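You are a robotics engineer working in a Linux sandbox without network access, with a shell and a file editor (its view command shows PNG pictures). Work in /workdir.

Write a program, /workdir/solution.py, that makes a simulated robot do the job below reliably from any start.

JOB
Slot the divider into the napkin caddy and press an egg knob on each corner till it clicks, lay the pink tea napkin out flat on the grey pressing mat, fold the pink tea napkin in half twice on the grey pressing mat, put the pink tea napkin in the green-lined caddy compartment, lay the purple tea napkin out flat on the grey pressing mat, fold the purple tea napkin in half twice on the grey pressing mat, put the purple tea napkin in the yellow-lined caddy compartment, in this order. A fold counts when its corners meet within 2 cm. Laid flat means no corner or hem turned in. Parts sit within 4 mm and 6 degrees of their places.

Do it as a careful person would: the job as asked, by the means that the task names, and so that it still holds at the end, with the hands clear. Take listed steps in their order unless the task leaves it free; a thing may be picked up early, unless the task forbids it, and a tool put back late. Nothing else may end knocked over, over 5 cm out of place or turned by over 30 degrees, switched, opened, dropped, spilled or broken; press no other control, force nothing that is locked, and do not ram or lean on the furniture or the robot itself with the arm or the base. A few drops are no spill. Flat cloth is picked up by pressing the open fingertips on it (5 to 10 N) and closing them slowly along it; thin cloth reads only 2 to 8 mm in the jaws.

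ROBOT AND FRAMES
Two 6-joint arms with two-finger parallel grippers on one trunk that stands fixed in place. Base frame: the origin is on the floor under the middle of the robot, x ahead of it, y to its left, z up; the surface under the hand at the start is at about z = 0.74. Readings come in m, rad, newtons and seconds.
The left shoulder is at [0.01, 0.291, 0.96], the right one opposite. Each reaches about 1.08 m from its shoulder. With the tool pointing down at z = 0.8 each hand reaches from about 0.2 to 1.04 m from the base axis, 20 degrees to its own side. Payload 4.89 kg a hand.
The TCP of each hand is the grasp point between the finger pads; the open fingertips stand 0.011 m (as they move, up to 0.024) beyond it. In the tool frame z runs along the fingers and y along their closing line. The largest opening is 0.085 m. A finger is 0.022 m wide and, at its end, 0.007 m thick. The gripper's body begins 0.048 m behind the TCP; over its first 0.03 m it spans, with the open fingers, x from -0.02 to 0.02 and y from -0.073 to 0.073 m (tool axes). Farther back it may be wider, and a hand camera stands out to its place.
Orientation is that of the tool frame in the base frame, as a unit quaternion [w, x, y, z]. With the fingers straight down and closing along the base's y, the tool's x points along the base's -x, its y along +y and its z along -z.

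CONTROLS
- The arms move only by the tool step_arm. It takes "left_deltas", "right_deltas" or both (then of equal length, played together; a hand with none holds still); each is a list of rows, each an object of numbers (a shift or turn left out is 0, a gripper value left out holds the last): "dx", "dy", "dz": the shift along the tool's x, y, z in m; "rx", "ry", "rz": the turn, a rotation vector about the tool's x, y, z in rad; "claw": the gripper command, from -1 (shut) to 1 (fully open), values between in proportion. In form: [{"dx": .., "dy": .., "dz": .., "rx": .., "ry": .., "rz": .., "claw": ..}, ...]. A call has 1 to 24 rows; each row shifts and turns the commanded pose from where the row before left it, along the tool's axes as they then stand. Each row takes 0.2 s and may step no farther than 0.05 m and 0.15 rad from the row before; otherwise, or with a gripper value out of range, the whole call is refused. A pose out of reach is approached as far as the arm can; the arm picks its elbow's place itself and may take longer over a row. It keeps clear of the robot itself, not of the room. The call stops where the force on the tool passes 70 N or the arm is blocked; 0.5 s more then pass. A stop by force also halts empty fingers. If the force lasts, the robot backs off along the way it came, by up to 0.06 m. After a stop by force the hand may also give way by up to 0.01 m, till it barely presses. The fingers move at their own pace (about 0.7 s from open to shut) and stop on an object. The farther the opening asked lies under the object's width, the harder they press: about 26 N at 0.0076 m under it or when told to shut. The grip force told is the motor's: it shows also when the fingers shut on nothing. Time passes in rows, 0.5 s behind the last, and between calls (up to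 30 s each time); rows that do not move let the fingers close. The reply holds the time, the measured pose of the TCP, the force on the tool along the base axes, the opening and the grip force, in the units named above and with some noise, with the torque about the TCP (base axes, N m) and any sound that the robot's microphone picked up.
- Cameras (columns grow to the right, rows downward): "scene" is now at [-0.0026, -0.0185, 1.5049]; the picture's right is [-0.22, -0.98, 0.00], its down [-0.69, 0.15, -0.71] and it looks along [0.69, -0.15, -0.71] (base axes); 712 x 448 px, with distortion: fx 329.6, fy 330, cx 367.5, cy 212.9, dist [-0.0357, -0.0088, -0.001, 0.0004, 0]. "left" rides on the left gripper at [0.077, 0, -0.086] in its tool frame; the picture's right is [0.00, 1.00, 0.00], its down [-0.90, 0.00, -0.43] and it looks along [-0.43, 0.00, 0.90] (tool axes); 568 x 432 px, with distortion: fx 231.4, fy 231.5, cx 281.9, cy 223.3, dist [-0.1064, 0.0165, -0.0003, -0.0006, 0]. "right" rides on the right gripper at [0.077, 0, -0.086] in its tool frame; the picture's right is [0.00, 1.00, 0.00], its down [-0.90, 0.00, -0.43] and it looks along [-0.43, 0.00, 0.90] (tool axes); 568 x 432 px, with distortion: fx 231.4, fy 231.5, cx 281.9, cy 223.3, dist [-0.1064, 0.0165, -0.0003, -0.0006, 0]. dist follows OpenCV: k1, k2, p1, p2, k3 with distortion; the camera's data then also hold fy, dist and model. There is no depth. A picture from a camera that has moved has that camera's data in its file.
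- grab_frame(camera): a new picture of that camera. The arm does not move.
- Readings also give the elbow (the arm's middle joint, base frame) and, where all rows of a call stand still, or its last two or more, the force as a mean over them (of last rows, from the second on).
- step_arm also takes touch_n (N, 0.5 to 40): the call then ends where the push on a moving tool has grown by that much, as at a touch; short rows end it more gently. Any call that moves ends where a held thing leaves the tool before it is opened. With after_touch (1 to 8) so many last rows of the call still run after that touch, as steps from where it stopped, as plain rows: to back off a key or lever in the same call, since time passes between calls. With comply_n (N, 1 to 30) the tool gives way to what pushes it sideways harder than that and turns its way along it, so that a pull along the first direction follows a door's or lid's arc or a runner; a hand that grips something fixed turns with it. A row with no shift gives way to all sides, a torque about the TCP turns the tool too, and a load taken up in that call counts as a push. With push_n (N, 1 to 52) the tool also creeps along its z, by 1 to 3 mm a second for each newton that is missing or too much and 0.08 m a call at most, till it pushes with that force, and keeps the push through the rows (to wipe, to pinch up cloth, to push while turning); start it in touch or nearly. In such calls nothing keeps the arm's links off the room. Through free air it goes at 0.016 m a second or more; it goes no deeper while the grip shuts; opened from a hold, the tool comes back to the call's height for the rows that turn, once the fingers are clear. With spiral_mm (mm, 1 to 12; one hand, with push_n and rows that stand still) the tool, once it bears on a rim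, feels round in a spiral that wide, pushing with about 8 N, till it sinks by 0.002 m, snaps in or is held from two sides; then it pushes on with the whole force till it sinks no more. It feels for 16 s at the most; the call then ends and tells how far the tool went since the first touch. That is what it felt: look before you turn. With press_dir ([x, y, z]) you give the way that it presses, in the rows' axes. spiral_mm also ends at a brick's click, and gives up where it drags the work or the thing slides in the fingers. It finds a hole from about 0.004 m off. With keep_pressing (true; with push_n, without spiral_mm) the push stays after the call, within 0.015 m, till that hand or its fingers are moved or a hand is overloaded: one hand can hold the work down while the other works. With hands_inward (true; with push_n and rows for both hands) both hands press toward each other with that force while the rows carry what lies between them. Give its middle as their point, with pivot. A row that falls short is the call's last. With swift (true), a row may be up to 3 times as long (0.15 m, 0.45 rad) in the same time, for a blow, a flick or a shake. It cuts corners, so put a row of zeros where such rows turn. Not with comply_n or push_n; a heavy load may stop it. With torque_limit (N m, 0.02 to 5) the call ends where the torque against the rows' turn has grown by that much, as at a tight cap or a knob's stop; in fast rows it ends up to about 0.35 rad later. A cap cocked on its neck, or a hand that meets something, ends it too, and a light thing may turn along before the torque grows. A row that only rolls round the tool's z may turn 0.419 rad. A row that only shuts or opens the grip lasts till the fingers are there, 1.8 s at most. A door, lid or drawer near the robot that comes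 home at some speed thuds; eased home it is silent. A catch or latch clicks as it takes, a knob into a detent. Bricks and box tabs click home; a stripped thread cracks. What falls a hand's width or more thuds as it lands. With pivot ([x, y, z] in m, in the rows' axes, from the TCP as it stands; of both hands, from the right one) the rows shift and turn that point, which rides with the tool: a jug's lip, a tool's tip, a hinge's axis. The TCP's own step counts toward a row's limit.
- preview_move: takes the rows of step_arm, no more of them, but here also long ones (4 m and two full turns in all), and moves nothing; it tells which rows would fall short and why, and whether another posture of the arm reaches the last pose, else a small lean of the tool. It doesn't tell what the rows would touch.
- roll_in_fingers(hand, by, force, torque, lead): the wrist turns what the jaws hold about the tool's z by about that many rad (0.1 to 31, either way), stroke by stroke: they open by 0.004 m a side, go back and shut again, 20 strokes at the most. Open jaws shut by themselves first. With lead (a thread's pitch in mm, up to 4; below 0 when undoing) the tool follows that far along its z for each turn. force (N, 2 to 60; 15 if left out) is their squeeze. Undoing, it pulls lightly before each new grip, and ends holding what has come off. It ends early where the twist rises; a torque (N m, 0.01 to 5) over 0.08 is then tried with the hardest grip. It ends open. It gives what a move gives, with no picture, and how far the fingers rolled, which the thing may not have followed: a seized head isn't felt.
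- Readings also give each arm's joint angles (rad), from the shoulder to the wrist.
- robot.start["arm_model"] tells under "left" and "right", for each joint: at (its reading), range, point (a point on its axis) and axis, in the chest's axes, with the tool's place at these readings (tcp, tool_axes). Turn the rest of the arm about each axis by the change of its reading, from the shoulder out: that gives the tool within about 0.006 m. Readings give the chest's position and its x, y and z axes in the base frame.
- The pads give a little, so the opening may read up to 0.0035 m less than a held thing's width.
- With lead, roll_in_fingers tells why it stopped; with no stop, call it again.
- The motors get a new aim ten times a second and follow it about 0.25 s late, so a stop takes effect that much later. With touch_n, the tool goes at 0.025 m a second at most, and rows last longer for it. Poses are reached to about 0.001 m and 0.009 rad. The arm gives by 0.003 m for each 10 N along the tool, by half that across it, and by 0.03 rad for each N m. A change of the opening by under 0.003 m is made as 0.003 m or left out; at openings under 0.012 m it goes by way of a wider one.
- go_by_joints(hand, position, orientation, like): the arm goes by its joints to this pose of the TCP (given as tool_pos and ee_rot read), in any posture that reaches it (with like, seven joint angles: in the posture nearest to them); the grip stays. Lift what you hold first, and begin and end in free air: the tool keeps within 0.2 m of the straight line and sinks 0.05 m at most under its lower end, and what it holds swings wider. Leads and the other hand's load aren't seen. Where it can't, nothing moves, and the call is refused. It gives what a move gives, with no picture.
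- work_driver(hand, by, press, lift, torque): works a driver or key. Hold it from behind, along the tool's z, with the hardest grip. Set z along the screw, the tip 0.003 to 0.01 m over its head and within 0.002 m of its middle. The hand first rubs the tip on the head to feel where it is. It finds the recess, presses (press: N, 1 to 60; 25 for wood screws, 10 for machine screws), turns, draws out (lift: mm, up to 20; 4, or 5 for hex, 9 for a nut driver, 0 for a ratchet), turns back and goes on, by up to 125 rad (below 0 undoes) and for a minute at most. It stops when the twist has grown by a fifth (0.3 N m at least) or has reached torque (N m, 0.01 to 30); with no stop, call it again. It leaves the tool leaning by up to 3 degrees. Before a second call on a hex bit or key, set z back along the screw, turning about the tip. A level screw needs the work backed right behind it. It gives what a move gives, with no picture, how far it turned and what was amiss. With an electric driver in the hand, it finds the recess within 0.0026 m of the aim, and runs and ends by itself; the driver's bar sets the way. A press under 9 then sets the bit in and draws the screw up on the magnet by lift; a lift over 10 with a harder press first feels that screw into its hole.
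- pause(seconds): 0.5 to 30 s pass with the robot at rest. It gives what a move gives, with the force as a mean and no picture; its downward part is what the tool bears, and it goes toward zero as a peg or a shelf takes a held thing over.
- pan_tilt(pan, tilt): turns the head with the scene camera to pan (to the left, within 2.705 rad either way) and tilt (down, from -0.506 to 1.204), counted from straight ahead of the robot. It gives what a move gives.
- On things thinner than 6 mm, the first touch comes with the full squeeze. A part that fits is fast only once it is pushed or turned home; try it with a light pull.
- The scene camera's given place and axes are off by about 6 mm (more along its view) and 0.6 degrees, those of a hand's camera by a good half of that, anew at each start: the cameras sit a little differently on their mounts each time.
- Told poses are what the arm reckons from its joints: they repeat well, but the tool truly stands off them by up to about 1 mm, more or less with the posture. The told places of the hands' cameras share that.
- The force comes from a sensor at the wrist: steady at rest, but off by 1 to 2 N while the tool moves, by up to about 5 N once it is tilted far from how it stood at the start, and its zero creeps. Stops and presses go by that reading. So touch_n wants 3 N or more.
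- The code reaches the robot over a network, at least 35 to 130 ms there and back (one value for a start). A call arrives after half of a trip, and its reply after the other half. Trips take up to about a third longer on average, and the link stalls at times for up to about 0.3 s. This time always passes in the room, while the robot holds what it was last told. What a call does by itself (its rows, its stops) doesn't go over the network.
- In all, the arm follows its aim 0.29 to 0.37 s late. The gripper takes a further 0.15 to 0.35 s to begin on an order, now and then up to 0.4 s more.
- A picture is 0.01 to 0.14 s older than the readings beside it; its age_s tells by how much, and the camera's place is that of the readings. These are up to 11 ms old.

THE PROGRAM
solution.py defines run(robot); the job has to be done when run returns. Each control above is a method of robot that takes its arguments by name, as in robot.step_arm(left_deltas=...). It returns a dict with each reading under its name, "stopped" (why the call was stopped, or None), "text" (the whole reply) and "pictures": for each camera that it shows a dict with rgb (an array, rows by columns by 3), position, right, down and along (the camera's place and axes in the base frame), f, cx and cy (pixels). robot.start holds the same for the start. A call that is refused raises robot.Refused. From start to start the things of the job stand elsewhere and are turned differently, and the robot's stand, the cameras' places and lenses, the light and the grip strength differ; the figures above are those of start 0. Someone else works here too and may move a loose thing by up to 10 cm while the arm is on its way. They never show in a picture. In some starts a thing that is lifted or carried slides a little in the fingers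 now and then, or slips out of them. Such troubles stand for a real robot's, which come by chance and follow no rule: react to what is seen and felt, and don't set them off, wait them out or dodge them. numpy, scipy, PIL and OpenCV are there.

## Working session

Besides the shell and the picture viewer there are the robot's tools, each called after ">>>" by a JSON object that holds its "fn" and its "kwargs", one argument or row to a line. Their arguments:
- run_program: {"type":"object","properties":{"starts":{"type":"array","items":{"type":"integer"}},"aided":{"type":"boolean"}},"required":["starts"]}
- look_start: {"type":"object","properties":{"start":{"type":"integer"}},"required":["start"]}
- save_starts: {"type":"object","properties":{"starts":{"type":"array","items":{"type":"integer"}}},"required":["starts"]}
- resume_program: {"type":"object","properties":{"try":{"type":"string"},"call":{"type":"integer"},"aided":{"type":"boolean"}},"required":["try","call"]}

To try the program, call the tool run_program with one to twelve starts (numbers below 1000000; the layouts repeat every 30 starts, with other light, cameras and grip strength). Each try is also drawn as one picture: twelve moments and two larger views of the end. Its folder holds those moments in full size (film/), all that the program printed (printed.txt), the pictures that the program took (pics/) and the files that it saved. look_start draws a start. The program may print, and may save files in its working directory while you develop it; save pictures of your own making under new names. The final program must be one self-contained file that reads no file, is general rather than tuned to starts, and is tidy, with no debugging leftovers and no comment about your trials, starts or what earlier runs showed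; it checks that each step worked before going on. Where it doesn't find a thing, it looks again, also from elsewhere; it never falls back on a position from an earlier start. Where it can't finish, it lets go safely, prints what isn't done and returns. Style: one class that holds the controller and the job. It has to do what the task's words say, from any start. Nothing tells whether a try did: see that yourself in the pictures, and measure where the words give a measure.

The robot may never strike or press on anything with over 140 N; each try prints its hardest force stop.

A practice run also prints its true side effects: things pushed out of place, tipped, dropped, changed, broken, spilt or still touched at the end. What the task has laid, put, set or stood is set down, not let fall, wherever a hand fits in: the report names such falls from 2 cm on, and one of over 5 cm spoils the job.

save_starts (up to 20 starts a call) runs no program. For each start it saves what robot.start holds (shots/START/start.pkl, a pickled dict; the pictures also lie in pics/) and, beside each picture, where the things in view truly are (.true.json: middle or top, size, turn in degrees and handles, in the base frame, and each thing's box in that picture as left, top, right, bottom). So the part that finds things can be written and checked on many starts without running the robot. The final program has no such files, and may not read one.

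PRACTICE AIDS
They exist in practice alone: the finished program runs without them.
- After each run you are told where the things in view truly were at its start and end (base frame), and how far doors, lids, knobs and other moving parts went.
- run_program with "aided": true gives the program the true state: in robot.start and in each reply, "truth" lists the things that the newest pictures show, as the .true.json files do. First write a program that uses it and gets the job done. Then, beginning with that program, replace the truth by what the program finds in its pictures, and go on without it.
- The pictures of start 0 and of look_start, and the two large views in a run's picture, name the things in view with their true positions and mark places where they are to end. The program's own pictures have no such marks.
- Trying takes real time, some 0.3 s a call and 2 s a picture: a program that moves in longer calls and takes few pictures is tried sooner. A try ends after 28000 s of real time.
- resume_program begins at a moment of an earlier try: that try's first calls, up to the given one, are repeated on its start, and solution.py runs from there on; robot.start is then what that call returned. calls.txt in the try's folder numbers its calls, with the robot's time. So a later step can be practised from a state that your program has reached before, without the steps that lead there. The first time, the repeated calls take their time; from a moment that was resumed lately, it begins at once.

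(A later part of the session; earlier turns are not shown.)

```bash
cd /workdir && cat src/00_head.py src/10_motion.py src/40_assembly.py
```

```text
"""Assemble the napkin caddy, then flatten, fold and stow two tea napkins.

A hand's pose is (x, y, z, yaw, lean, roll): yaw turns the downward tool about
the vertical, lean tips the fingers away from the camera's side, and roll tips
them along their closing line. A frame is (x, y, yaw) on the table.
"""
from collections import namedtuple
from functools import partial
from itertools import chain

import cv2
import numpy as np
from scipy.optimize import least_squares
from scipy.spatial.transform import Rotation

HANDS = ("left", "right")
SIDE = {"left": 1.0, "right": -1.0}
SQUARE = np.array([[1.0, 1], [1, -1], [-1, -1], [-1, 1]])

# Arm and gripper geometry (m).
SHOULDER = (0.06, 0.42, 0.96)
ARM_SPAN, ARM_OFFSET, WRIST_LINK = 0.809, 0.134, 0.1
PALM, FLANGE, TOOL_LENGTH = 0.08, 0.14, 0.242  # behind the TCP
WRIST_GAP = 0.112  # the least distance between the axes of the two hands and wrists
WALL_GAPS = (0.05, 0.058, 0.072)  # from the wall to the camera, the flange and the wrist
HAND_CAMERA = np.array([0.077, 0.0, -0.086])
MOUNT_WEIGHTS = (300, 300, 200, 400, 400, 400)  # how firmly a camera is taken to sit as it is told to
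JAW, FINGER_HALF, FINGER_THICK = 0.085, 0.011, 0.007
OPEN_TIP, TIP = 0.011, 0.0245  # the fingertips beyond the TCP, open and shut
FINGER_LINK, FINGER_INSET = 0.05715, 0.0935  # a finger swings on this link, shut at this share of it inward

# The things of the job (m).
TABLE_Z, MAT_Z, MAT_HALF = 0.740, 0.745, 0.19
RIM_Z, LINING_Z, PEG_Z = 0.773, 0.748, 0.7765
CADDY_HALF = (0.206, 0.098)
PEG = (0.196, 0.085)
COMPARTMENT = 0.096
DIVIDER_HALF, DIVIDER_THICK, DIVIDER_Z, DIVIDER_TOP = 0.098, 0.010, 0.772, 0.797
SLOT_RISE = 0.007  # from the mat up to the slots' floor
EGG_Z, EGG_RISE = 0.760, 0.028  # an egg's middle on the mat, and from there up to a peg
EGG_RADIUS = 0.0125
EGG_HOLD = 0.015  # the TCP above a held egg's middle
NAPKIN = 0.297
STITCH = 0.0072  # from a hem to its line of stitches
LEDGE = 0.007  # how far the lower layer is to show beyond the upper one at the corners of the first fold
MIDDLE_LEDGE = 0.0085  # the same midway, where it is pinched for the second fold
TOW_LENGTH = 0.1  # from the fingers to the point about which a towed napkin swings

# How the jaws work on cloth, along a normal through a point: their first and last opening, the inner
# finger's place (None if both fingers move alike), how much lower the outer one stands, and the push.
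Stroke = namedtuple("Stroke", "first last anchor step force")
HEAP_PLOUGH = Stroke(0.040, 0.0, -0.034, 0.0022, 10.0)
HEM_PLOUGH = Stroke(0.036, 0.0, -0.030, 0.0014, 10.0)
CREST_PLOUGH = Stroke(0.050, 0.0, -0.038, 0.0030, 10.0)
PINCH = Stroke(0.044, 0.0, None, 0.0, 8.0)
WIDE_PINCH = Stroke(0.058, 0.0, None, 0.0, 8.0)
NUDGE = Stroke(0.0, 0.0, None, 0.0, 4.0)
LEAST_OPENING = 0.0125  # under which the jaws do not move in small steps
CREST_TILT = 0.45  # lays a fold's pinched crest over as it is set down
# How the left and the right hand may lean away from each other, the best first.
LEANS = ((0, 0), (0.15, 0.15), (0.27, 0.27), (0.36, 0.36), (0.1, 0.45), (0.45, 0.1),
         (-0.15, 0), (0, -0.15), (-0.3, 0), (0, -0.3))

# Colours as (tint, warmth) against the mat's grey: least and most of each.
COLOURS = {
    "wood": ((-0.32, -0.07), (0.22, 0.70)),
    "grey": ((-0.12, 0.12), (-0.25, 0.18)),
    "green": ((-1.30, -0.45), (-0.20, 0.50)),
    "yellow": ((-1.50, -0.42), (0.62, 2.00)),
    "brown": ((-0.10, 0.25), (0.36, 1.30)),
    "blue": ((-0.40, 0.08), (-1.30, -0.32)),
}


class Job:
    """The controller and the job."""

    class Stuck(Exception):
        """A step cannot be finished."""

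    def __init__(self, robot):
        self.robot = robot
        self.reading = robot.start
        self.aim, self.pose = {}, {}
        for hand in HANDS:
            self.pose[hand] = np.zeros(6)
            self.resync(hand)
        self.mount = {camera: np.zeros(6) for camera in ("scene",) + HANDS}
        self.grey = {camera: np.array([0.05, 0.15]) for camera in self.mount}
        self.heard = set()
        self.table = self.mat = self.caddy = self.napkin_place = None

    # ------------------------------------------------------------ geometry

    @staticmethod
    def wrap(angle, period=2 * np.pi):
        return (angle + period / 2) % period - period / 2

    @staticmethod
    def heading(angle):
        return np.array([np.cos(angle), np.sin(angle)])

    @staticmethod
    def bearing(vector):
        return float(np.arctan2(vector[1], vector[0]))

    @staticmethod
    def unit(vector):
        return vector / max(np.linalg.norm(vector), 1e-9)

    @staticmethod
    def across(vector):
        return np.array([-vector[1], vector[0]])

    @staticmethod
    def rotation(yaw, lean, roll=0.0):
        return Rotation.from_euler("ZXY", [yaw, roll, np.pi - lean])

    @staticmethod
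    def posed(place, z, yaw, lean=0.0, roll=0.0):
        return np.array([place[0], place[1], z, yaw, lean, roll])

    @staticmethod
    def raised(pose, dz):
        return pose + [0, 0, dz, 0, 0, 0]

    def placed(self, frame, points):
        """Points given in a frame (x, y, yaw) on the table, in the base frame."""
        points = np.array(points, float)
        along = self.heading(frame[2])
        points[..., :2] = frame[:2] + points[..., :1] * along + points[..., 1:2] * self.across(along)
        return points

    def offsets_in(self, frame, place):
        """How far a place lies from a frame's middle along either of its axes."""
        return np.abs(self.placed(frame * [0, 0, -1], np.asarray(place)[..., :2] - frame[:2]))

    def outward(self, hand, point):
        """Bearing of the arm's plane when the hand stands over a point."""
        offset = np.asarray(point[:2]) - [SHOULDER[0], SIDE[hand] * SHOULDER[1]]
        return self.bearing(offset) + SIDE[hand] * np.arcsin(min(ARM_OFFSET / np.linalg.norm(offset), 1.0))

    def skeleton(self, hand, pose):
        """Where the camera, the flange and the wrist's three joints are in a pose."""
        rotation = self.rotation(*pose[3:])
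        camera, flange, wrist = pose[:3] + rotation.apply([HAND_CAMERA, [0, 0, -FLANGE], [0, 0, -TOOL_LENGTH]])
        normal = np.append(self.across(self.heading(self.outward(hand, wrist))), 0.0)
        bend = wrist - WRIST_LINK * self.unit(np.cross(flange - wrist, normal))
        return np.array([camera, flange, wrist, bend, bend + SIDE[hand] * ARM_OFFSET * normal])

    def reachable(self, hand, pose):
        """Whether the arm can take a pose and stays clear of the wall behind the table."""
        joints = self.skeleton(hand, pose)
        if self.table is not None and np.max(joints[:3, 0] + WALL_GAPS) > self.table[:, 0].max():
            return False
        span = np.linalg.norm(joints[-1] - np.array(SHOULDER) * [1, SIDE[hand], 1])
        return span < ARM_SPAN and abs(pose[3] - self.outward(hand, joints[2])) < 2.9

    def apart(self, poses):
        """Whether the two wrists keep clear of each other in these poses."""
        if len(poses) < 2:
            return True
        cores = []
        for hand, pose in poses.items():
            joints = self.skeleton(hand, pose)
            joints[1] = pose[:3] + (joints[1] - pose[:3]) * PALM / FLANGE
            cores.append(np.vstack([joints[:1], *np.linspace(joints[1:-1], joints[2:], 6)]))
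        return np.linalg.norm(cores[0][:, None] - cores[1], axis=2).min() > WRIST_GAP

    def within_reach(self, hand, pose):
        """The pose, drawn toward the shoulder as far as it needs."""
        pose = np.array(pose, float)
        for _ in range(25):
            pose[3] = np.clip(pose[3], *(self.outward(hand, self.skeleton(hand, pose)[2]) + [-2.88, 2.88]))
            if self.reachable(hand, pose):
                break
            pose[:2] -= 0.01 * self.heading(self.outward(hand, pose))
        return pose

    # -------------------------------------------------------------- motion

    def measured(self, hand):
        w, x, y, z = self.reading[hand + "_ee_rot"]
        return np.array(self.reading[hand + "_tool_pos"]), Rotation.from_quat([x, y, z, w])

    def height(self, hand):
        return self.reading[hand + "_tool_pos"][2]

    def opening(self, hand):
        return self.reading[hand + "_opening"]

    def resync(self, hand):
        """Take the commanded pose to be the measured one."""
        position, rotation = self.aim[hand] = self.measured(hand)
        closing, tool = rotation.apply([[0, 1.0, 0], [0, 0, 1.0]])
        yaw = self.bearing(closing) - np.pi / 2
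        yaw = self.pose[hand][3] + self.wrap(yaw - self.pose[hand][3])
        roll = np.arcsin(closing[2])
        lean = np.arctan2(tool[:2] @ self.heading(yaw), -tool[2] / np.cos(roll))
        self.pose[hand] = np.array([*position, yaw, lean, roll])

    def move(self, paths, jaws=None, step=0.048, rest=0, **options):
        """Take each hand through its poses, in step with the other, with one opening of the jaws
        for all of them or one for each; True if all rows ran."""
        paths = {hand: np.vstack([self.pose[hand], path]) for hand, path in paths.items()}
        legs = np.array([np.diff(path, axis=0) for path in paths.values()])
        counts = np.maximum(np.linalg.norm(legs[..., :3], axis=2) / step,
                            np.linalg.norm(legs[..., 3:], axis=2) / 0.135).max(axis=0)
        counts = np.maximum(np.ceil(counts - 1e-6), 1).astype(int)
        stations = {}
        for hand, path in paths.items():
            parts = [np.linspace(a, b, n + 1)[1:] for a, b, n in zip(path, path[1:], counts)]
            stations[hand] = np.vstack(parts + [path[-1]] * rest)
        counts[-1] += rest
        widths = np.repeat(np.broadcast_to(jaws, len(counts)), counts)
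        for part in (slice(first, first + 24) for first in range(0, counts.sum(), 24)):
            if not self.play({hand: rows[part] for hand, rows in stations.items()}, widths[part], options):
                return False
        return True

    def rows(self, start, poses):
        """The rows that lead a tool from a position and rotation through poses."""
        rows = []
        for pose in poses:
            (position, rotation), start = start, (pose[:3], self.rotation(*pose[3:]))
            shift = rotation.inv().apply(pose[:3] - position)
            turn = (rotation.inv() * start[1]).as_rotvec()
            rows.append(dict(zip(("dx", "dy", "dz", "rx", "ry", "rz"), map(float, [*shift, *turn]))))
        return rows

    def play(self, stations, widths, options):
        """One step_arm call with a row for each station."""
        deltas = {}
        grips = [{} if width is None else {"claw": float(np.clip(2 * width / JAW - 1, -1, 1))} for width in widths]
        for hand, poses in stations.items():
            deltas[hand + "_deltas"] = [dict(row, **grip) for row, grip in zip(self.rows(self.aim[hand], poses), grips)]
            self.pose[hand] = np.array(poses[-1])
            self.aim[hand] = (poses[-1][:3], self.rotation(*poses[-1][3:]))
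        self.reading = self.robot.step_arm(**deltas, **options)
        self.heard.update(sound for sound in ("snap",) if sound in self.reading["text"])
        whole = not self.reading["stopped"] and "out of reach" not in self.reading["text"]
        for hand in stations:
            astray = np.linalg.norm(self.measured(hand)[0] - self.aim[hand][0]) > 0.004
            free = np.linalg.norm(self.reading[hand + "_ft_force"]) < 5.0
            if not whole or (astray and free):
                self.resync(hand)
        return whole

    def arrive(self, hand, pose, jaws=None):
        """Go to a pose and take out what the readings show to be left over."""
        pose = np.array(pose, float)
        self.move({hand: [pose]}, jaws, rest=1)
        for _ in range(3):
            position, rotation = self.measured(hand)
            turn = (rotation.inv() * self.rotation(*pose[3:])).magnitude()
            if np.linalg.norm(position[:2] - pose[:2]) < 0.0005 and turn < 0.007:
                break
            self.aim[hand] = ((position + pose[:3]) / 2, rotation)
            self.move({hand: [pose]}, rest=1)

    def shifted(self, hand, dz):
        return self.raised(self.pose[hand], dz)

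    def set_jaws(self, hands, width):
        self.move({hand: [self.pose[hand]] for hand in hands}, width)

    def routes(self, goals, clearance):
        """Ways to poses over a height that clears everything on the table. Two hands that are to
        work close together take their attitudes first and then close in."""
        apart = goals["left"][:2] - goals["right"][:2] if len(goals) > 1 else np.ones(2)
        paths = {}
        for hand, goal in goals.items():
            start, over = self.pose[hand].copy(), np.array(goal, float)
            start[2], over[2] = max(start[2], clearance), max(over[2], clearance)
            wide = over + SIDE[hand] * np.append(0.05 * self.unit(apart) + [0, 0.12], np.zeros(4))
            stops = (start, wide, over) if np.linalg.norm(apart) < 0.35 else (start, over)
            paths[hand] = [self.within_reach(hand, stop) for stop in stops] + [goal]
        return paths

    def travel(self, goals, jaws=None, clearance=0.90):
        return self.move(self.routes(goals, clearance), jaws, rest=1)

    def parking(self, hand):
        return self.posed((0.46, SIDE[hand] * 0.56), 1.08, 0.0)

    def park(self, hands=HANDS):
        away = {hand: self.parking(hand) for hand in hands
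                if np.linalg.norm(self.pose[hand] - self.parking(hand)) > 0.02}
        if away:
            self.travel(away)

    # ------------------------------------------------------------- divider

    def spot_divider(self, picture, near):
        """Rough frame and half width of the brown board nearest to a place in a picture, or None."""
        view = self.table_view(picture, DIVIDER_Z, 0.002)
        brown = self.coloured(view, "brown") & self.inside(view, self.table, -0.015)
        boxes = [self.box(view["xy"][patch]) for patch in self.blobs(view, brown, 0.001, 0.005)]
        boards = [(np.array([*centre, bearing]), half[1]) for centre, half, bearing in boxes
                  if 0.6 < half[0] / DIVIDER_HALF < 1.3 and half[1] < 0.04]
        return min(boards, key=lambda board: np.linalg.norm(board[0][:2] - near[:2]), default=None)

    def centred(self, picture, frame, z):
        """The divider's frame, slid along its length to where a picture shows both its ends."""
        along, aside = np.meshgrid(np.arange(-280, 281) * 0.0005, (-0.002, 0.0, 0.002))
        rgb, _ = self.sample(picture, self.placed(frame, np.stack([along, aside, np.full_like(along, z)], axis=-1)))
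        tone = cv2.GaussianBlur(np.log(rgb.mean(axis=0) + 4), (1, 0), 0, sigmaY=2.0)
        jumps = np.linalg.norm(np.gradient(tone, axis=0), axis=1)
        likely = 1 / (1 + (along[0] / 0.008) ** 2)
        ends = [(jumps[first] * jumps[first + span] * likely[first + span // 2], first + span // 2)
                for span in range(378, 396, 2) for first in range(len(jumps) - span)]
< truncated lines 312-323 >
... = self.spot_divider(picture, guess)
                if found is None:
                    break
                if np.linalg.norm(found[0][:2] - guess[:2]) < 0.015:
                    if found[1] > 0.018:
                        raise self.Stuck("the divider lies on its side")
                    frame, marks = self.fit([picture], self.centred(picture, found[0], DIVIDER_Z), edges, (0.012, 0.008))
                    return self.centred(picture, frame if marks > 40 else found[0], DIVIDER_Z)
        raise self.Stuck("the divider was not found")

    def feel_top(self, frame):
        """The height of the divider's arch, by a touch with the shut fingertips."""
        over = self.posed(frame, DIVIDER_TOP + 0.04 + TIP, self.wrap(frame[2] + np.pi / 2, np.pi))
        self.travel({"right": over}, jaws=0.0, clearance=0.86)
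        self.move({"right": [self.shifted("right", -0.07)]}, touch_n=4.0)
        top = self.height("right") - TIP
        self.move({"right": [over]})
        return top

    def divider_in_slots(self, picture):
        view = self.overhead(picture, self.caddy, 0.11, DIVIDER_Z + SLOT_RISE, 0.001)
        strip = self.placed(self.caddy, [[0.01, 0.09], [-0.01, 0.09], [-0.01, -0.09], [0.01, -0.09]])
        return self.coloured(view, "brown")[self.inside(view, strip)].mean() > 0.15

    def slot_divider(self):
        seat, home = DIVIDER_TOP + SLOT_RISE, False
        for _ in range(6):
            picture = self.locate_caddy()
            if self.divider_in_slots(picture):
                divider, found = self.caddy + [0, 0, np.pi / 2], self.spot_divider(picture, self.caddy)
                if found is not None:
                    divider[:2] += (found[0] - divider)[:2] @ self.heading(divider[2]) * self.heading(divider[2])
                divider = self.centred(picture, divider, DIVIDER_Z + SLOT_RISE)
                top = seat if home else self.feel_top(divider)
                log('in slots', divider - self.caddy, top - seat)
                if abs(top - seat) < 0.003 and np.linalg.norm(divider[:2] - self.caddy[:2]) < 0.003:
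                    return
            else:
                divider = self.locate_divider()
                top = DIVIDER_TOP if self.on_mat(divider) else self.feel_top(divider)
            log('divider', divider, top, 'caddy', self.caddy)
            home = top > DIVIDER_Z and self.carry_divider(divider, top)
        raise self.Stuck("the divider does not sit in its slots")

    def carry_divider(self, divider, top):
        """Take the divider by its arch and push it into the slots; True if it went all the way down."""
        seat = DIVIDER_TOP + SLOT_RISE
        yaw = self.wrap(divider[2] - np.pi / 2, np.pi) + np.pi / 2
        grasp = self.posed(divider, top, yaw)
        self.travel({"right": self.raised(grasp, 0.04)}, jaws=0.032, clearance=0.86)
        self.arrive("right", grasp)
        self.set_jaws(["right"], 0.0)
        over = self.posed(self.caddy, seat + 0.028, yaw + self.wrap(self.caddy[2] + np.pi / 2 - yaw, np.pi))
        home = False
        for aside in (0.0, 0.002, -0.002):
            over[:2] = self.caddy[:2] + aside * self.heading(self.caddy[2])
            held = abs(self.opening("right") - DIVIDER_THICK) < 0.004
            if home or not held or not self.travel({"right": over}, clearance=seat + 0.038):
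                break
            self.arrive("right", over)
            self.move({"right": [self.shifted("right", -0.034)]}, touch_n=5.0)
            self.press_down("right", 8.0, rest=4)
            if self.height("right") > seat + 0.015:
                self.press_down("right", 12.0, spiral_mm=4)
            if self.height("right") > seat + 0.003:
                twists = np.outer([1, 2, 1, 0, -1, -2, -1, 0], [0, 0, 0, 0.02, 0, 0])
                self.move({"right": self.pose["right"] + twists}, push_n=12.0)
            self.press_down("right", 15.0)
            home = self.height("right") < seat + 0.002
            self.resync("right")
        self.let_go("right", 0.032)
        return home

    def let_go(self, hand, width, lift=0.05):
        """Ease off any push, open and rise."""
        self.resync(hand)
        self.set_jaws([hand], width)
        self.move({hand: [self.within_reach(hand, self.shifted(hand, lift))]}, rest=1)

    # ---------------------------------------------------------------- eggs

    def pegs(self):
        return self.placed(self.caddy, [[a * PEG[0], b * PEG[1]] for a in (1, -1) for b in (1, -1)])

    def spot_eggs(self, picture, z=EGG_Z):
        """Rough places of all egg knobs in a picture."""
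        view = self.table_view(picture, z, 0.002)
        blueness = (view["rgb"] @ [-1, 0, 1]).astype(np.float32)
        standout = cv2.morphologyEx(blueness, cv2.MORPH_TOPHAT, np.ones((21, 21), np.uint8))
        blue = self.coloured(view, "blue") & (standout > 25) & self.inside(view, self.table, -0.005)
        return [view["xy"][patch].mean(axis=0) for patch in self.blobs(view, blue, 1.5e-4, 0.006)
                if patch.sum() * view["cell"] ** 2 < 2e-3 and np.median(view["chroma"][patch][:, 0]) < -0.04]

    def egg_outline(self, picture, near, z):
        outline = self.round_outline(picture, np.asarray(near[:2]), z, (0.006, 0.024), (-1, 0, 1))
        return outline if outline and 0.010 < outline[1][1] < 0.0145 else None

    def near_peg(self, picture, egg):
        """Whether an egg seen at that place on the table's level would be on a peg at a peg's level."""
        raised = self.on_plane(picture, self.project(picture, np.append(egg, EGG_Z)), EGG_Z + EGG_RISE)
        return np.linalg.norm(self.pegs() - raised, axis=1).min() < 0.008

    def locate_egg(self):
        """A loose egg's outline from straight above: the nearest one that stands, else one that lies."""
        def pictures():
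            yield self.look("right", self.mat, 0.32, self.outward("right", self.mat))
            yield from self.views_of_table()

        for picture in pictures():
            eggs, lying = [egg for egg in self.spot_eggs(picture) if not self.near_peg(picture, egg)], None
            for egg in sorted(eggs, key=lambda egg: egg[0]):
                for _ in range(2):
                    self.park(["left"])
                    close = self.look("right", egg, 0.17, self.outward("right", egg))
                    seen = [other for other in self.spot_eggs(close) if not self.near_peg(close, other)]
                    nearest = min(seen, key=lambda other: np.linalg.norm(other - egg), default=None)
                    outline = None if nearest is None else self.egg_outline(close, nearest, EGG_Z)
                    if outline is None:
                        break
                    if np.linalg.norm(outline[0] - egg) < 0.015:
                        if not self.lies(outline):
                            return outline
                        lying = outline
                        break
                    egg = outline[0]
            if lying:
                return lying
        raise self.Stuck("no loose egg knob was found")

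    @staticmethod
    def lies(outline):
        return outline[1][0] - outline[1][1] > 0.002

    def socket_depth(self, centre, way):
        """How dark a hole shows at one end of an egg that lies on the mat, seen aslant."""
        plane = self.outward("right", centre)
        picture = self.look("right", centre + 0.11 * way, 0.16, plane + self.wrap(self.bearing(way) + np.pi / 2 - plane, np.pi))
        view = self.overhead(picture, centre + 0.0155 * way, 0.015, MAT_Z + EGG_RADIUS, 0.0005)
        blue = cv2.GaussianBlur(view["rgb"][..., 2].astype(np.float32), (0, 0), 1.5)
        holes = cv2.morphologyEx(blue, cv2.MORPH_BLACKHAT, np.ones((21, 21), np.uint8))
        return holes[18:-18, 18:-18].max() / blue.max()

    def waist_pose(self, place, yaw, lean):
        """The hand's pose with the very tips of the fingers at the waist of an egg that rests at a place."""
        pose = self.posed(place, self.floor(place) + EGG_RADIUS, yaw, lean)
        pose[:3] -= self.rotation(yaw, lean).apply([0, 0, TIP - 0.006])
        return self.within_reach("right", pose)

    def stand_up(self, centre, bearing):
        """Tip a lying egg onto its base; where there is no room for that, first lay it in the middle of the mat."""
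        spot = self.mat[:2] - 0.03
        plane = self.outward("right", spot)
        if np.linalg.norm(centre - spot) < 0.08 and abs(self.wrap(bearing - plane, np.pi)) > 0.35:
            base = max(self.heading(bearing), -self.heading(bearing), key=partial(self.socket_depth, centre))
            start = self.waist_pose(centre + 0.003 * base, plane + self.wrap(self.bearing(base) - plane), 0.5)
            end = self.waist_pose(spot, plane, -1.0)
        else:
            along_wall = self.caddy[2] + np.pi / 2 * (abs(self.offsets_in(self.caddy, centre)[1] - CADDY_HALF[1]) < 0.035)
            yaw = plane + self.wrap((bearing if self.has_room(centre) else along_wall) - plane, np.pi)
            start = self.waist_pose(centre, yaw, 0.0)
            end = self.waist_pose(spot, yaw + self.wrap(plane + 0.8 - bearing, np.pi), 0.0)
        self.travel({"right": self.raised(start, 0.05)}, jaws=0.042, clearance=0.86)
        self.arrive("right", start)
        self.set_jaws(["right"], 0.0)
        if self.holds_egg() and self.travel({"right": self.raised(end, 0.01)}, clearance=0.86):
            self.move({"right": [self.shifted("right", -0.014)]}, touch_n=3.0)
        self.let_go("right", 0.046)

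    def egg_pose(self, centre, z, yaw, lean):
        """The hand's pose with an egg's middle at that place."""
        return self.posed(centre - EGG_HOLD * np.tan(lean) * self.heading(yaw), z + EGG_HOLD, yaw, lean)

    def peg_attitude(self, *places):
        """Yaw (from outward) and the least lean with which the hand can work at all these places."""
        for swing, lean in [(0.0, lean) for lean in (0.0, 0.1, -0.1, 0.2, -0.2, 0.3, -0.3, 0.4)] + \
                           [(2.88, -lean) for lean in np.arange(0.4, 0.95, 0.05)]:
            if all(self.reachable("right", self.egg_pose(place, z, self.outward("right", place) + swing, lean))
                   for place in places for z in (EGG_Z, EGG_Z + EGG_RISE + 0.015)):
                return swing, lean
        raise self.Stuck("a corner of the caddy is out of reach")

    def held_egg(self, picture):
        """How many rows the held egg's middle is off its place in a picture of the right hand."""
        position, rotation = picture["tool"]
        column, row = np.round(self.project(picture, position + rotation.apply([0, 0, EGG_HOLD]))).astype(int)
        warmth = self.chroma(picture, cv2.GaussianBlur(picture["rgb"], (0, 0), 1.2))[..., 1]
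        slope = np.gradient(warmth[row - 48:row + 42, column - 5:column + 6].mean(axis=1))
        return (slope[:45].argmin() + 45 + slope[45:].argmax()) / 2 - 49

    def sight_peg(self, index, swing):
        """Measure a peg's place from above; with the picture."""
        for _ in range(3):
            peg = self.pegs()[index]
            picture = self.look("right", peg, 0.18, self.outward("right", peg) + swing)
            outline = self.round_outline(picture, peg, PEG_Z, (0.001, 0.007), (1, -0.5, -0.8))
            if outline and np.linalg.norm(outline[0] - peg) < 0.004 and 0.002 < outline[1][1] < 0.0045:
                return outline[0], picture
            self.locate_caddy()
        return self.pegs()[index], picture

    def holds_egg(self):
        return 0.018 < self.opening("right") < 0.034

    def fit_egg(self, index):
        """Fetch an egg and press it on a peg; True if it clicked."""
        outline = centre, half, bearing = self.locate_egg()
        if self.lies(outline):
            log('lying', outline)
            self.stand_up(centre, bearing)
            return False
        swing, lean = self.peg_attitude(centre, self.pegs()[index])
        grasp = self.egg_pose(centre, EGG_Z, self.outward("right", centre) + swing, lean)
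        self.travel({"right": self.raised(grasp, 0.04)}, jaws=0.046, clearance=0.84)
        self.arrive("right", grasp)
        grip = self.measured("right")[1].inv().apply(np.append(centre, EGG_Z) - self.measured("right")[0]) * [1, 0, 1]
        self.set_jaws(["right"], 0.0)
        if not self.holds_egg():
            self.let_go("right", 0.046)
            return False
        peg, picture = self.sight_peg(index, swing)
        log('egg', centre, half, 'grip', grip, 'carried', self.held_egg(picture), 'peg', peg, peg - self.pegs()[index], swing, lean)
        if self.holds_egg() and abs(self.held_egg(picture)) > 5.0:
            self.travel({"right": self.raised(grasp, 0.02)}, clearance=0.84)
            self.move({"right": [self.shifted("right", -0.022)]}, touch_n=3.0)
            self.let_go("right", 0.046)
            return False
        pose = self.posed(peg, EGG_Z + EGG_RISE + 0.012, self.outward("right", peg) + swing, lean)
        pose[:3] -= self.rotation(*pose[3:]).apply(grip)
        if not (self.holds_egg() and self.travel({"right": pose}, clearance=0.84)):
            return False
        self.arrive("right", pose)
        self.heard.clear()
        self.move({"right": [self.shifted("right", -0.016)]}, touch_n=4.0)
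        self.press_down("right", 7.0)
        on_top = self.height("right") > pose[2] - 0.008
        self.press_down("right", 28.0, **({"spiral_mm": 4} if on_top else {}))
        self.let_go("right", 0.046, 0.04)
        for _ in range(2):
            if "snap" not in self.heard and self.egg_on_peg(peg):
                self.thumb(peg, pose[3], lean)
        return "snap" in self.heard

    def press_down(self, hand, force, rest=2, **options):
        down = self.aim[hand][1].inv().apply([0, 0, -1.0])
        self.move({hand: [self.pose[hand]]}, rest=rest, push_n=force, press_dir=down.tolist(), **options)

    def egg_on_peg(self, peg):
        outline = self.egg_outline(self.shoot("right"), peg, EGG_Z + EGG_RISE)
        return outline is not None and np.linalg.norm(outline[0] - peg) < 0.006

    def thumb(self, peg, yaw, lean):
        """Press a seated egg home from above with the shut fingertips."""
        touch = np.array([-0.009 * np.sign(lean) * (abs(lean) > 0.05), 0, TIP])
        top = np.append(peg, EGG_Z + EGG_RISE + 0.016 + 0.02) - self.rotation(yaw, lean).apply(touch)
        self.set_jaws(["right"], 0.0)
        self.arrive("right", [*top, yaw, lean, 0.0])
        self.move({"right": [self.shifted("right", -0.026)]}, touch_n=4.0)
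        self.press_down("right", 32.0, rest=6)
        self.move({"right": [self.within_reach("right", self.shifted("right", 0.05))]}, rest=1)
        self.set_jaws(["right"], 0.046)

    def fit_eggs(self):
        for index in range(4):
            for _ in range(8):
                if self.fit_egg(index):
                    break
                self.locate_caddy()
            else:
                raise self.Stuck("an egg knob did not click on")
```

```bash
cd /workdir && cat runs/057_start114/printed.txt | cut -c1-220 | head -40; echo; cat runs/057_start144/printed.txt | cut -c1-220 | head -40
```

```text
(no output)
```

```bash
cd /workdir && cat src/50_cloth.py
```

```text
    # ------------------------------------------------------- seeing napkins

    @staticmethod
    def dyed(view, colour, glare=True):
        """Where a map shows a napkin's colour, which pales where the picture is overexposed."""
        (tint, warmth), light = np.moveaxis(view["chroma"], -1, 0), view["rgb"].max(axis=-1)
        pale = glare & (light > max(0.88 * np.percentile(light * view["seen"], 99), 180))
        cloth = (tint > np.where(pale, -0.08, 0.19)) & (light > 45) & view["seen"]
        return cloth & ((tint - warmth > 0.33) == (colour == "purple"))

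    def napkin_patch(self, view, colour):
        """The part of a map that a napkin covers, or None."""
        sure = self.dyed(view, colour, glare=False) & self.inside(view, self.table, -0.025)
        patches = self.blobs(view, self.dyed(view, colour) & self.inside(view, self.table, -0.005), 0.002, 0.003)
        return max(patches, key=lambda patch: sure[patch].sum(), default=None)

    def napkin_outline(self, picture, colour):
        """A napkin's outline in a picture, anticlockwise, and whether all of it is in view; or None."""
        view = self.table_view(picture, cell=0.004)
        sure = self.dyed(view, colour, glare=False) & self.inside(view, self.table, -0.01)
        patches = self.blobs(view, sure, 0.003, 0.012)
        if not patches:
            return None
        view = self.overhead(picture, view["xy"][patches[0]].mean(axis=0), 0.33, MAT_Z, 0.001)
        patch = self.napkin_patch(view, colour)
        if patch is None:
            return None
        patch = patch.astype(np.uint8)
        contour = cv2.findContours(patch, cv2.RETR_EXTERNAL, cv2.CHAIN_APPROX_NONE)[0][0][::-1, 0]
        whole = view["seen"][cv2.dilate(patch, np.ones((7, 7), np.uint8)) > 0].all()
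        return view["xy"][contour[:, 1], contour[:, 0]], whole

    def see_napkin(self, colour, near):
        """A napkin's whole outline from above."""
        def guesses():
            yield near
            for picture in self.views_of_table():
                found = self.napkin_outline(picture, colour)
                yield found and self.box(found[0])[0]

        for guess in guesses():
            for height in () if guess is None else (0.42, 0.5, 0.58):
                hand = "left" if guess[1] > -0.05 else "right"
                self.park([other for other in HANDS if other != hand])
                found = self.napkin_outline(self.look(hand, guess, height, self.outward(hand, guess)), colour)
                if found is None:
                    break
                guess = self.napkin_place = self.box(found[0])[0]
                if found[1]:
                    return found[0]
        raise self.Stuck(f"the {colour} napkin was not found")

    def vertices(self, outline):
        """Indices of the outline's points at which its convex hull bends."""
        kept = list(np.sort(cv2.convexHull(outline.astype(np.float32), returnPoints=False)[:, 0]))
        while len(kept) > 3:
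            points = outline[kept]
            before, chords = np.roll(points, 1, axis=0), np.roll(points, -1, axis=0) - np.roll(points, 1, axis=0)
            bulges = [abs((point - start) @ self.across(self.unit(chord)))
                      for point, start, chord in zip(points, before, chords)]
            if min(bulges) > 0.007:
                break
            del kept[int(np.argmin(bulges))]
        return kept

    def inner_angle(self, outline, index):
        """The outline's angle at a point, between its courses a little way off on either side."""
        near, far = (np.take(outline, index + np.array([steps, -steps]), axis=0, mode="wrap") for steps in (10, 45))
        ahead, back = far - near
        return (self.bearing(back) - self.bearing(ahead)) % (2 * np.pi)

    def brim(self, outline, point, normal):
        """The point, moved along a normal to the outline's outermost place across a finger's width."""
        offsets = outline - point
        near = offsets[(np.abs(offsets @ self.across(normal)) < 0.011) & (np.abs(offsets @ normal) < 0.025)]
        return point + normal * (np.percentile(near @ normal, 80) if len(near) else 0.0)

    @staticmethod
    def best_path(gain):
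        """The way down a table's rows, a column aside at most from row to row, that gathers the most; with its mean."""
        totals = [gain[0]]
        for row in gain[1:]:
            padded = np.pad(totals[-1] - 0.1, 1, constant_values=-1e3)
            totals.append(row + np.max([padded[:-2], totals[-1], padded[2:]], axis=0))
        path = [int(totals[-1].argmax())]
        for total in totals[-2::-1]:
            first = max(path[-1] - 1, 0)
            path.append(first + int(total[first:path[-1] + 2].argmax()))
        return np.array(path[::-1]), totals[-1].max() / len(gain)

    def hem_lines(self, picture, colour, origin, along, inward, length):
        """How far inward of a line a folded napkin's brim and its uppermost hem run, every 2 mm of a stretch.
        The innermost line of stitches tells the hem, or its sharp edge where it curls up; NaN if none shows."""
        runs, offsets = np.arange(0.0, length, 0.0005), np.arange(-0.025, 0.055, 0.0005)
        points = origin + runs[:, None, None] * along + offsets[:, None] * inward
        rgb, seen = self.sample(picture, np.insert(points, 2, self.floor(origin) + 0.002, axis=-1))
        rgb = cv2.GaussianBlur(rgb, (0, 0), 0.6, sigmaY=4.0)[::4]
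        cloth = self.dyed(dict(rgb=rgb, chroma=self.chroma(picture, rgb), seen=seen[::4]), colour)
        brim = np.argmax(cloth & np.roll(cloth, -4, axis=1), axis=1)
        cloth[:, -6:] = False
        light = np.log(rgb.sum(axis=-1) + 12)
        near, far = (np.array([np.roll(light, k, axis=1), np.roll(light, -k, axis=1)]) - light for k in (3, 6))
        groove = (4 * near.mean(axis=0) - far.mean(axis=0)) / 3
        grain = np.median(np.abs(groove[cloth])) if cloth.any() else 1.0
        stitches = np.clip(np.minimum(near.min(axis=0), groove) / max(2.5 * grain, 0.015), 0, 1) * cloth
        edges = np.clip((2 * np.abs(near[0] - near[1]) - np.abs(far[0] - far[1])) / 0.22, 0, 1) ** 2 * cloth
        hem, outer, columns = np.full(len(rgb), np.nan), brim + 3, np.arange(len(offsets))
        while True:
            path, strength = self.best_path(stitches * (columns > outer[:, None] + 4))
            if strength < 0.42:
                break
            outer = np.maximum(path, outer)
            hem = offsets[outer] - STITCH
        path, strength = self.best_path(edges * (offsets > np.fmax(offsets[brim] + 0.004, hem + 0.003)[:, None]))
        return offsets[brim], offsets[path] if strength > 0.5 else hem

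    def corner_gaps(self, picture, colour, corner, ways):
        """How far the uppermost sheet's corner lies inside the outline's, along the two sides that leave it."""
        lines = [self.hem_lines(picture, colour, corner + 0.025 * along, along, inward, 0.09)
                 for inward, along in (ways, ways[::-1])]
        return [np.median((hem - brim)[:15]) for brim, hem in lines]

    def peek(self, places, height, yaw):
        """Close pictures of a place for each hand named."""
        self.park([hand for hand in HANDS if hand not in places])
        self.travel({hand: self.viewpoint(hand, place, height, yaw) for hand, place in places.items()}, JAW, 0.86)
        return [self.shoot(hand) for hand in places]

    # ----------------------------------------------------- handling napkins

    def tipped(self, place, z, yaw, lean=0.0, roll=0.0):
        """The pose with the shut fingertips at a place."""
        pose = self.posed(place, z, yaw, lean, roll)
        pose[:3] -= self.rotation(yaw, lean, roll).apply([0, 0, TIP])
        return pose

    def reaching(self, hand, place, z, yaw, lean=0.0, roll=0.0):
        """The same, tipped outward as far as reach needs."""
        way = self.heading(self.outward(hand, place) - yaw)
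        for tilt in np.arange(0.0, 0.9, 0.04):
            pose = self.tipped(place, z, yaw, *([lean, roll] + tilt * way))
            if self.reachable(hand, pose):
                return pose
        return self.within_reach(hand, self.tipped(place, z, yaw, lean, roll))

    def fingertips(self, pose):
        return pose[:3] + self.rotation(*pose[3:]).apply([0, 0, TIP])

    def floor(self, place):
        if np.all(self.offsets_in(self.caddy, place) < CADDY_HALF):
            return LINING_Z
        return MAT_Z if self.on_mat(place) else TABLE_Z

    def has_room(self, place):
        """Whether fingers can work at a place, which is on the table and away from the caddy's walls."""
        off = self.offsets_in(self.caddy, place)
        in_compartment = np.all(np.abs(off - [COMPARTMENT, 0.0]) < 0.068)
        return place[0] > self.near_edge() + 0.02 and (in_compartment or np.any(off - CADDY_HALF > 0.03))

    def near_edge(self):
        return self.table[:, 0].min()

    def holding(self, hand):
        return self.opening(hand) > 0.0006 and self.reading[hand + "_gripper_force"] > 1.0

    def stroke_poses(self, grips, stroke, width, rise=0.0):
        """The hands' poses at one opening of a stroke; a grip is (point, normal, yaw, lean)."""
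        drawn_back = TIP - OPEN_TIP + FINGER_LINK * (np.cos(np.arcsin(JAW / 2 / FINGER_LINK - FINGER_INSET))
                                                     - np.cos(np.arcsin(width / 2 / FINGER_LINK - FINGER_INSET)))
        slope = stroke.step / (max(width, 0.016) + FINGER_THICK)
        rise += abs(slope) * (width + FINGER_THICK) / 2 - drawn_back
        poses = {}
        for hand, (point, normal, yaw, lean) in grips.items():
            place = point if stroke.anchor is None else point + (stroke.anchor + width / 2) * normal
            roll = -slope * np.sign(self.across(self.heading(yaw)) @ normal)
            poses[hand] = self.tipped(place, self.floor(point) + FINGER_HALF * abs(np.sin(lean)) + rise, yaw, lean, roll)
        return poses

    def can_take(self, poses):
        return self.apart(poses) and all(map(self.reachable, poses, poses.values()))

    def can_stroke(self, grips, stroke):
        return all(self.has_room(grip[0]) for grip in grips.values()) and \
            all(self.can_take(self.stroke_poses(grips, stroke, width, rise))
                for width, rise in ((stroke.first, 0.04), (stroke.last, -0.005)))

    def lone_grip(self, point, normal, stroke):
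        """A grip for one hand that can make a stroke there, as upright as may be; or None.
        Without a normal the jaws close across the arm's plane."""
        for lean in (0.0, 0.15, 0.3, 0.45, 0.6):
            for hand in HANDS if point[1] > -0.05 else HANDS[::-1]:
                plane = self.outward(hand, point)
                way = self.across(self.heading(plane)) if normal is None else normal
                grips = {hand: (point, way, plane + self.wrap(self.bearing(way) + np.pi / 2 - plane, np.pi), lean)}
                if self.can_stroke(grips, stroke):
                    return grips
        return None

    def pair_grips(self, points, normal, stroke, track=None, choices=LEANS):
        """Grips for the left and the right hand at two points, with the cameras outboard where the wrists allow
        it, and leaning as room and reach need, there and on the track from their middle; None if there are none."""
        along = self.wrap(self.bearing(points[1] - points[0]) + np.pi / 2)
        holds = {}
        for hand, point in zip(HANDS, points):
            yaw = along - SIDE[hand] * np.pi / 2
            inboard = abs(yaw - self.outward(hand, point)) > 2.85
            holds[hand] = (point, yaw + inboard * SIDE[hand] * np.pi, 1 - 2 * inboard)
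        for leans in choices:
            grips = {hand: (point, normal, yaw, sign * lean)
                     for (hand, (point, yaw, sign)), lean in zip(holds.items(), leans)}
            middle, hold = self.hold(grips, stroke)
            if self.can_stroke(grips, stroke) and (track is None or self.can_carry(hold, track(middle))):
                return grips
        return None

    def reach_poses(self, poses, jaws=None, **options):
        return self.move({hand: [pose] for hand, pose in poses.items()}, jaws, **options)

    def bear_down(self, grips, stroke):
        """Bring the fingertips down where a stroke begins, till they press; False if they did not get there."""
        self.park([hand for hand in HANDS if hand not in grips])
        if not self.travel(self.stroke_poses(grips, stroke, stroke.first, 0.07), stroke.first, 0.84):
            return False
        self.reach_poses(self.stroke_poses(grips, stroke, stroke.first, 0.002), step=0.018)
        return self.reach_poses({hand: self.pose[hand] for hand in grips}, rest=2, push_n=stroke.force)

    def rise(self, hands, height):
        """Lift the hands out of a push."""
        self.reach_poses({hand: self.shifted(hand, height) for hand in hands}, step=0.012, rest=1)
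        for hand in hands:
            self.resync(hand)

    def work_jaws(self, grips, stroke):
        """Press the fingertips on the cloth and slowly open or shut them along it."""
        if self.bear_down(grips, stroke):
            last = max(stroke.last, LEAST_OPENING)
            widths = [*np.linspace(stroke.first, last, int(abs(last - stroke.first) / 0.004) + 1), stroke.last]
            if stroke.anchor is None:
                self.move({hand: [self.pose[hand]] * len(widths[1:]) for hand in grips}, widths[1:], push_n=stroke.force)
            else:
                self.plough(grips, stroke, widths)
            for _ in range(2):
                if not stroke.last and any(self.reading[hand + "_gripper_force"] < 2 for hand in grips):
                    self.set_jaws(grips, 0.0)
        self.rise(grips, 0.018)

    def plough(self, grips, stroke, widths):
        """Take the jaws through openings while the hands shift so that the inner fingers stay in their places."""
        stages = [self.stroke_poses(grips, stroke, width, 0.0 if width else 0.001) for width in widths]
        paths = {}
        for hand in grips:
            path = self.pose[hand] + [poses[hand] - stages[0][hand] for poses in stages]
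            paths[hand] = np.stack([(path[:-1] + path[1:]) / 2, path[1:]], axis=1).reshape(-1, 6)
        self.move(paths, np.repeat(widths[1:], 2), rest=0 if stroke.last else 3)

    def take(self, grips, stroke):
        """Pick up cloth; True if every hand got some, else they let go again."""
        self.work_jaws(grips, stroke)
        caught = all(map(self.holding, grips))
        if not caught:
            self.release(grips)
        return caught

    def nudge(self, grips, shifts):
        """Press lightly on the uppermost layer with shut fingers and slide it."""
        if grips is None:
            return
        if self.bear_down(grips, NUDGE):
            slid = {hand: self.pose[hand] + [*shift, 0, 0, 0, 0] for hand, shift in zip(grips, shifts)}
            self.reach_poses(slid, step=0.003, rest=1)
        self.rise(grips, 0.018)

    def hold(self, grips, stroke):
        """The middle between the shut fingertips, and each hand's offset from it and attitude."""
        poses = self.stroke_poses(grips, stroke._replace(step=0.0), 0.0)
        middle = np.mean([self.fingertips(pose)[:2] for pose in poses.values()], axis=0)
        return middle, {hand: (self.fingertips(pose)[:2] - middle, pose[3:]) for hand, pose in poses.items()}

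    def held_poses(self, hold, x, y, rise, turn, *tilt):
        """The hands' poses with the hold's middle at a place over the mat, turned, and tipped toward x and y."""
        poses = {}
        for hand, (offset, (yaw, *slant)) in hold.items():
            slant = slant + self.placed(np.array([0, 0, -yaw - turn]), tilt or (0.0, 0.0))
            poses[hand] = self.reaching(hand, self.placed(np.array([x, y, turn]), offset), MAT_Z + rise, yaw + turn, *slant)
        return poses

    def can_carry(self, hold, track):
        stages = np.array([[poses[hand] for hand in hold] for poses in (self.held_poses(hold, *point) for point in track)])
        stages = np.concatenate(np.linspace(stages[:-1], stages[1:], 4))
        return all(self.apart(dict(zip(hold, poses))) for poses in stages)

    def carry(self, hold, track, step=0.045):
        """Take a hold through waypoints for as long as a hand has cloth; True if every hand still has."""
        stages = [self.held_poses(hold, *point) for point in track]
        while stages and any(map(self.holding, hold)):
            if self.move({hand: [poses[hand] for poses in stages] for hand in hold}, step=step, rest=1):
                break
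            gaps = [sum(np.linalg.norm(poses[hand][:3] - self.pose[hand][:3]) for hand in hold) for poses in stages]
            self.reach_poses(stages[int(np.argmin(gaps))], step=step)
            stages = stages[int(np.argmin(gaps)) + 1:]
        return all(map(self.holding, hold))

    def drag_track(self, middle, turn, length, x, y, tilt=0.0):
        """Waypoints that lift cloth of some length till it hangs free, let it down in front of the table and
        draw it over the table's edge, which irons out what trails, to a place on the mat."""
        front, rise = self.near_edge() - (0.05 if length < NAPKIN else 0.07), min(0.3 * length, 0.075)
        halfway = 0.6 * middle + 0.4 * np.array([front, y])
        return [(*middle, 0.04, 0.0), (*halfway, length + 0.03, turn / 2), (front, y, length + 0.02, turn),
                (front, y, rise, turn), (x - 0.12, y, rise, turn), (x - 0.02, y, 0.025, turn, -tilt, 0.0),
                (x, y, 0.009, turn, -tilt, 0.0)]

    def drag(self, grips, stroke, track):
        """Take the napkin and lay it down along a track; True if no hand missed or lost it."""
        if not self.take(grips, stroke):
            return False
        middle, hold = self.hold(grips, stroke)
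        track = track(middle)
        kept = self.carry(hold, track[:4]) and self.carry(hold, track[4:], 0.035)
        if not kept:
            self.carry(hold, self.drag_track(middle, track[-1][3], NAPKIN, self.mat[0] + 0.15, track[-1][1])[4:])
        self.release(hold)
        return kept

    def release(self, hands, width=0.015):
        """Open a little and draw the fingers off the cloth along their length."""
        self.set_jaws(hands, width)
        back = {hand: self.pose[hand] - np.append(self.aim[hand][1].apply([0, 0, 0.04]), [0, 0, 0]) for hand in hands}
        self.reach_poses({hand: self.within_reach(hand, pose) for hand, pose in back.items()}, step=0.02)
```

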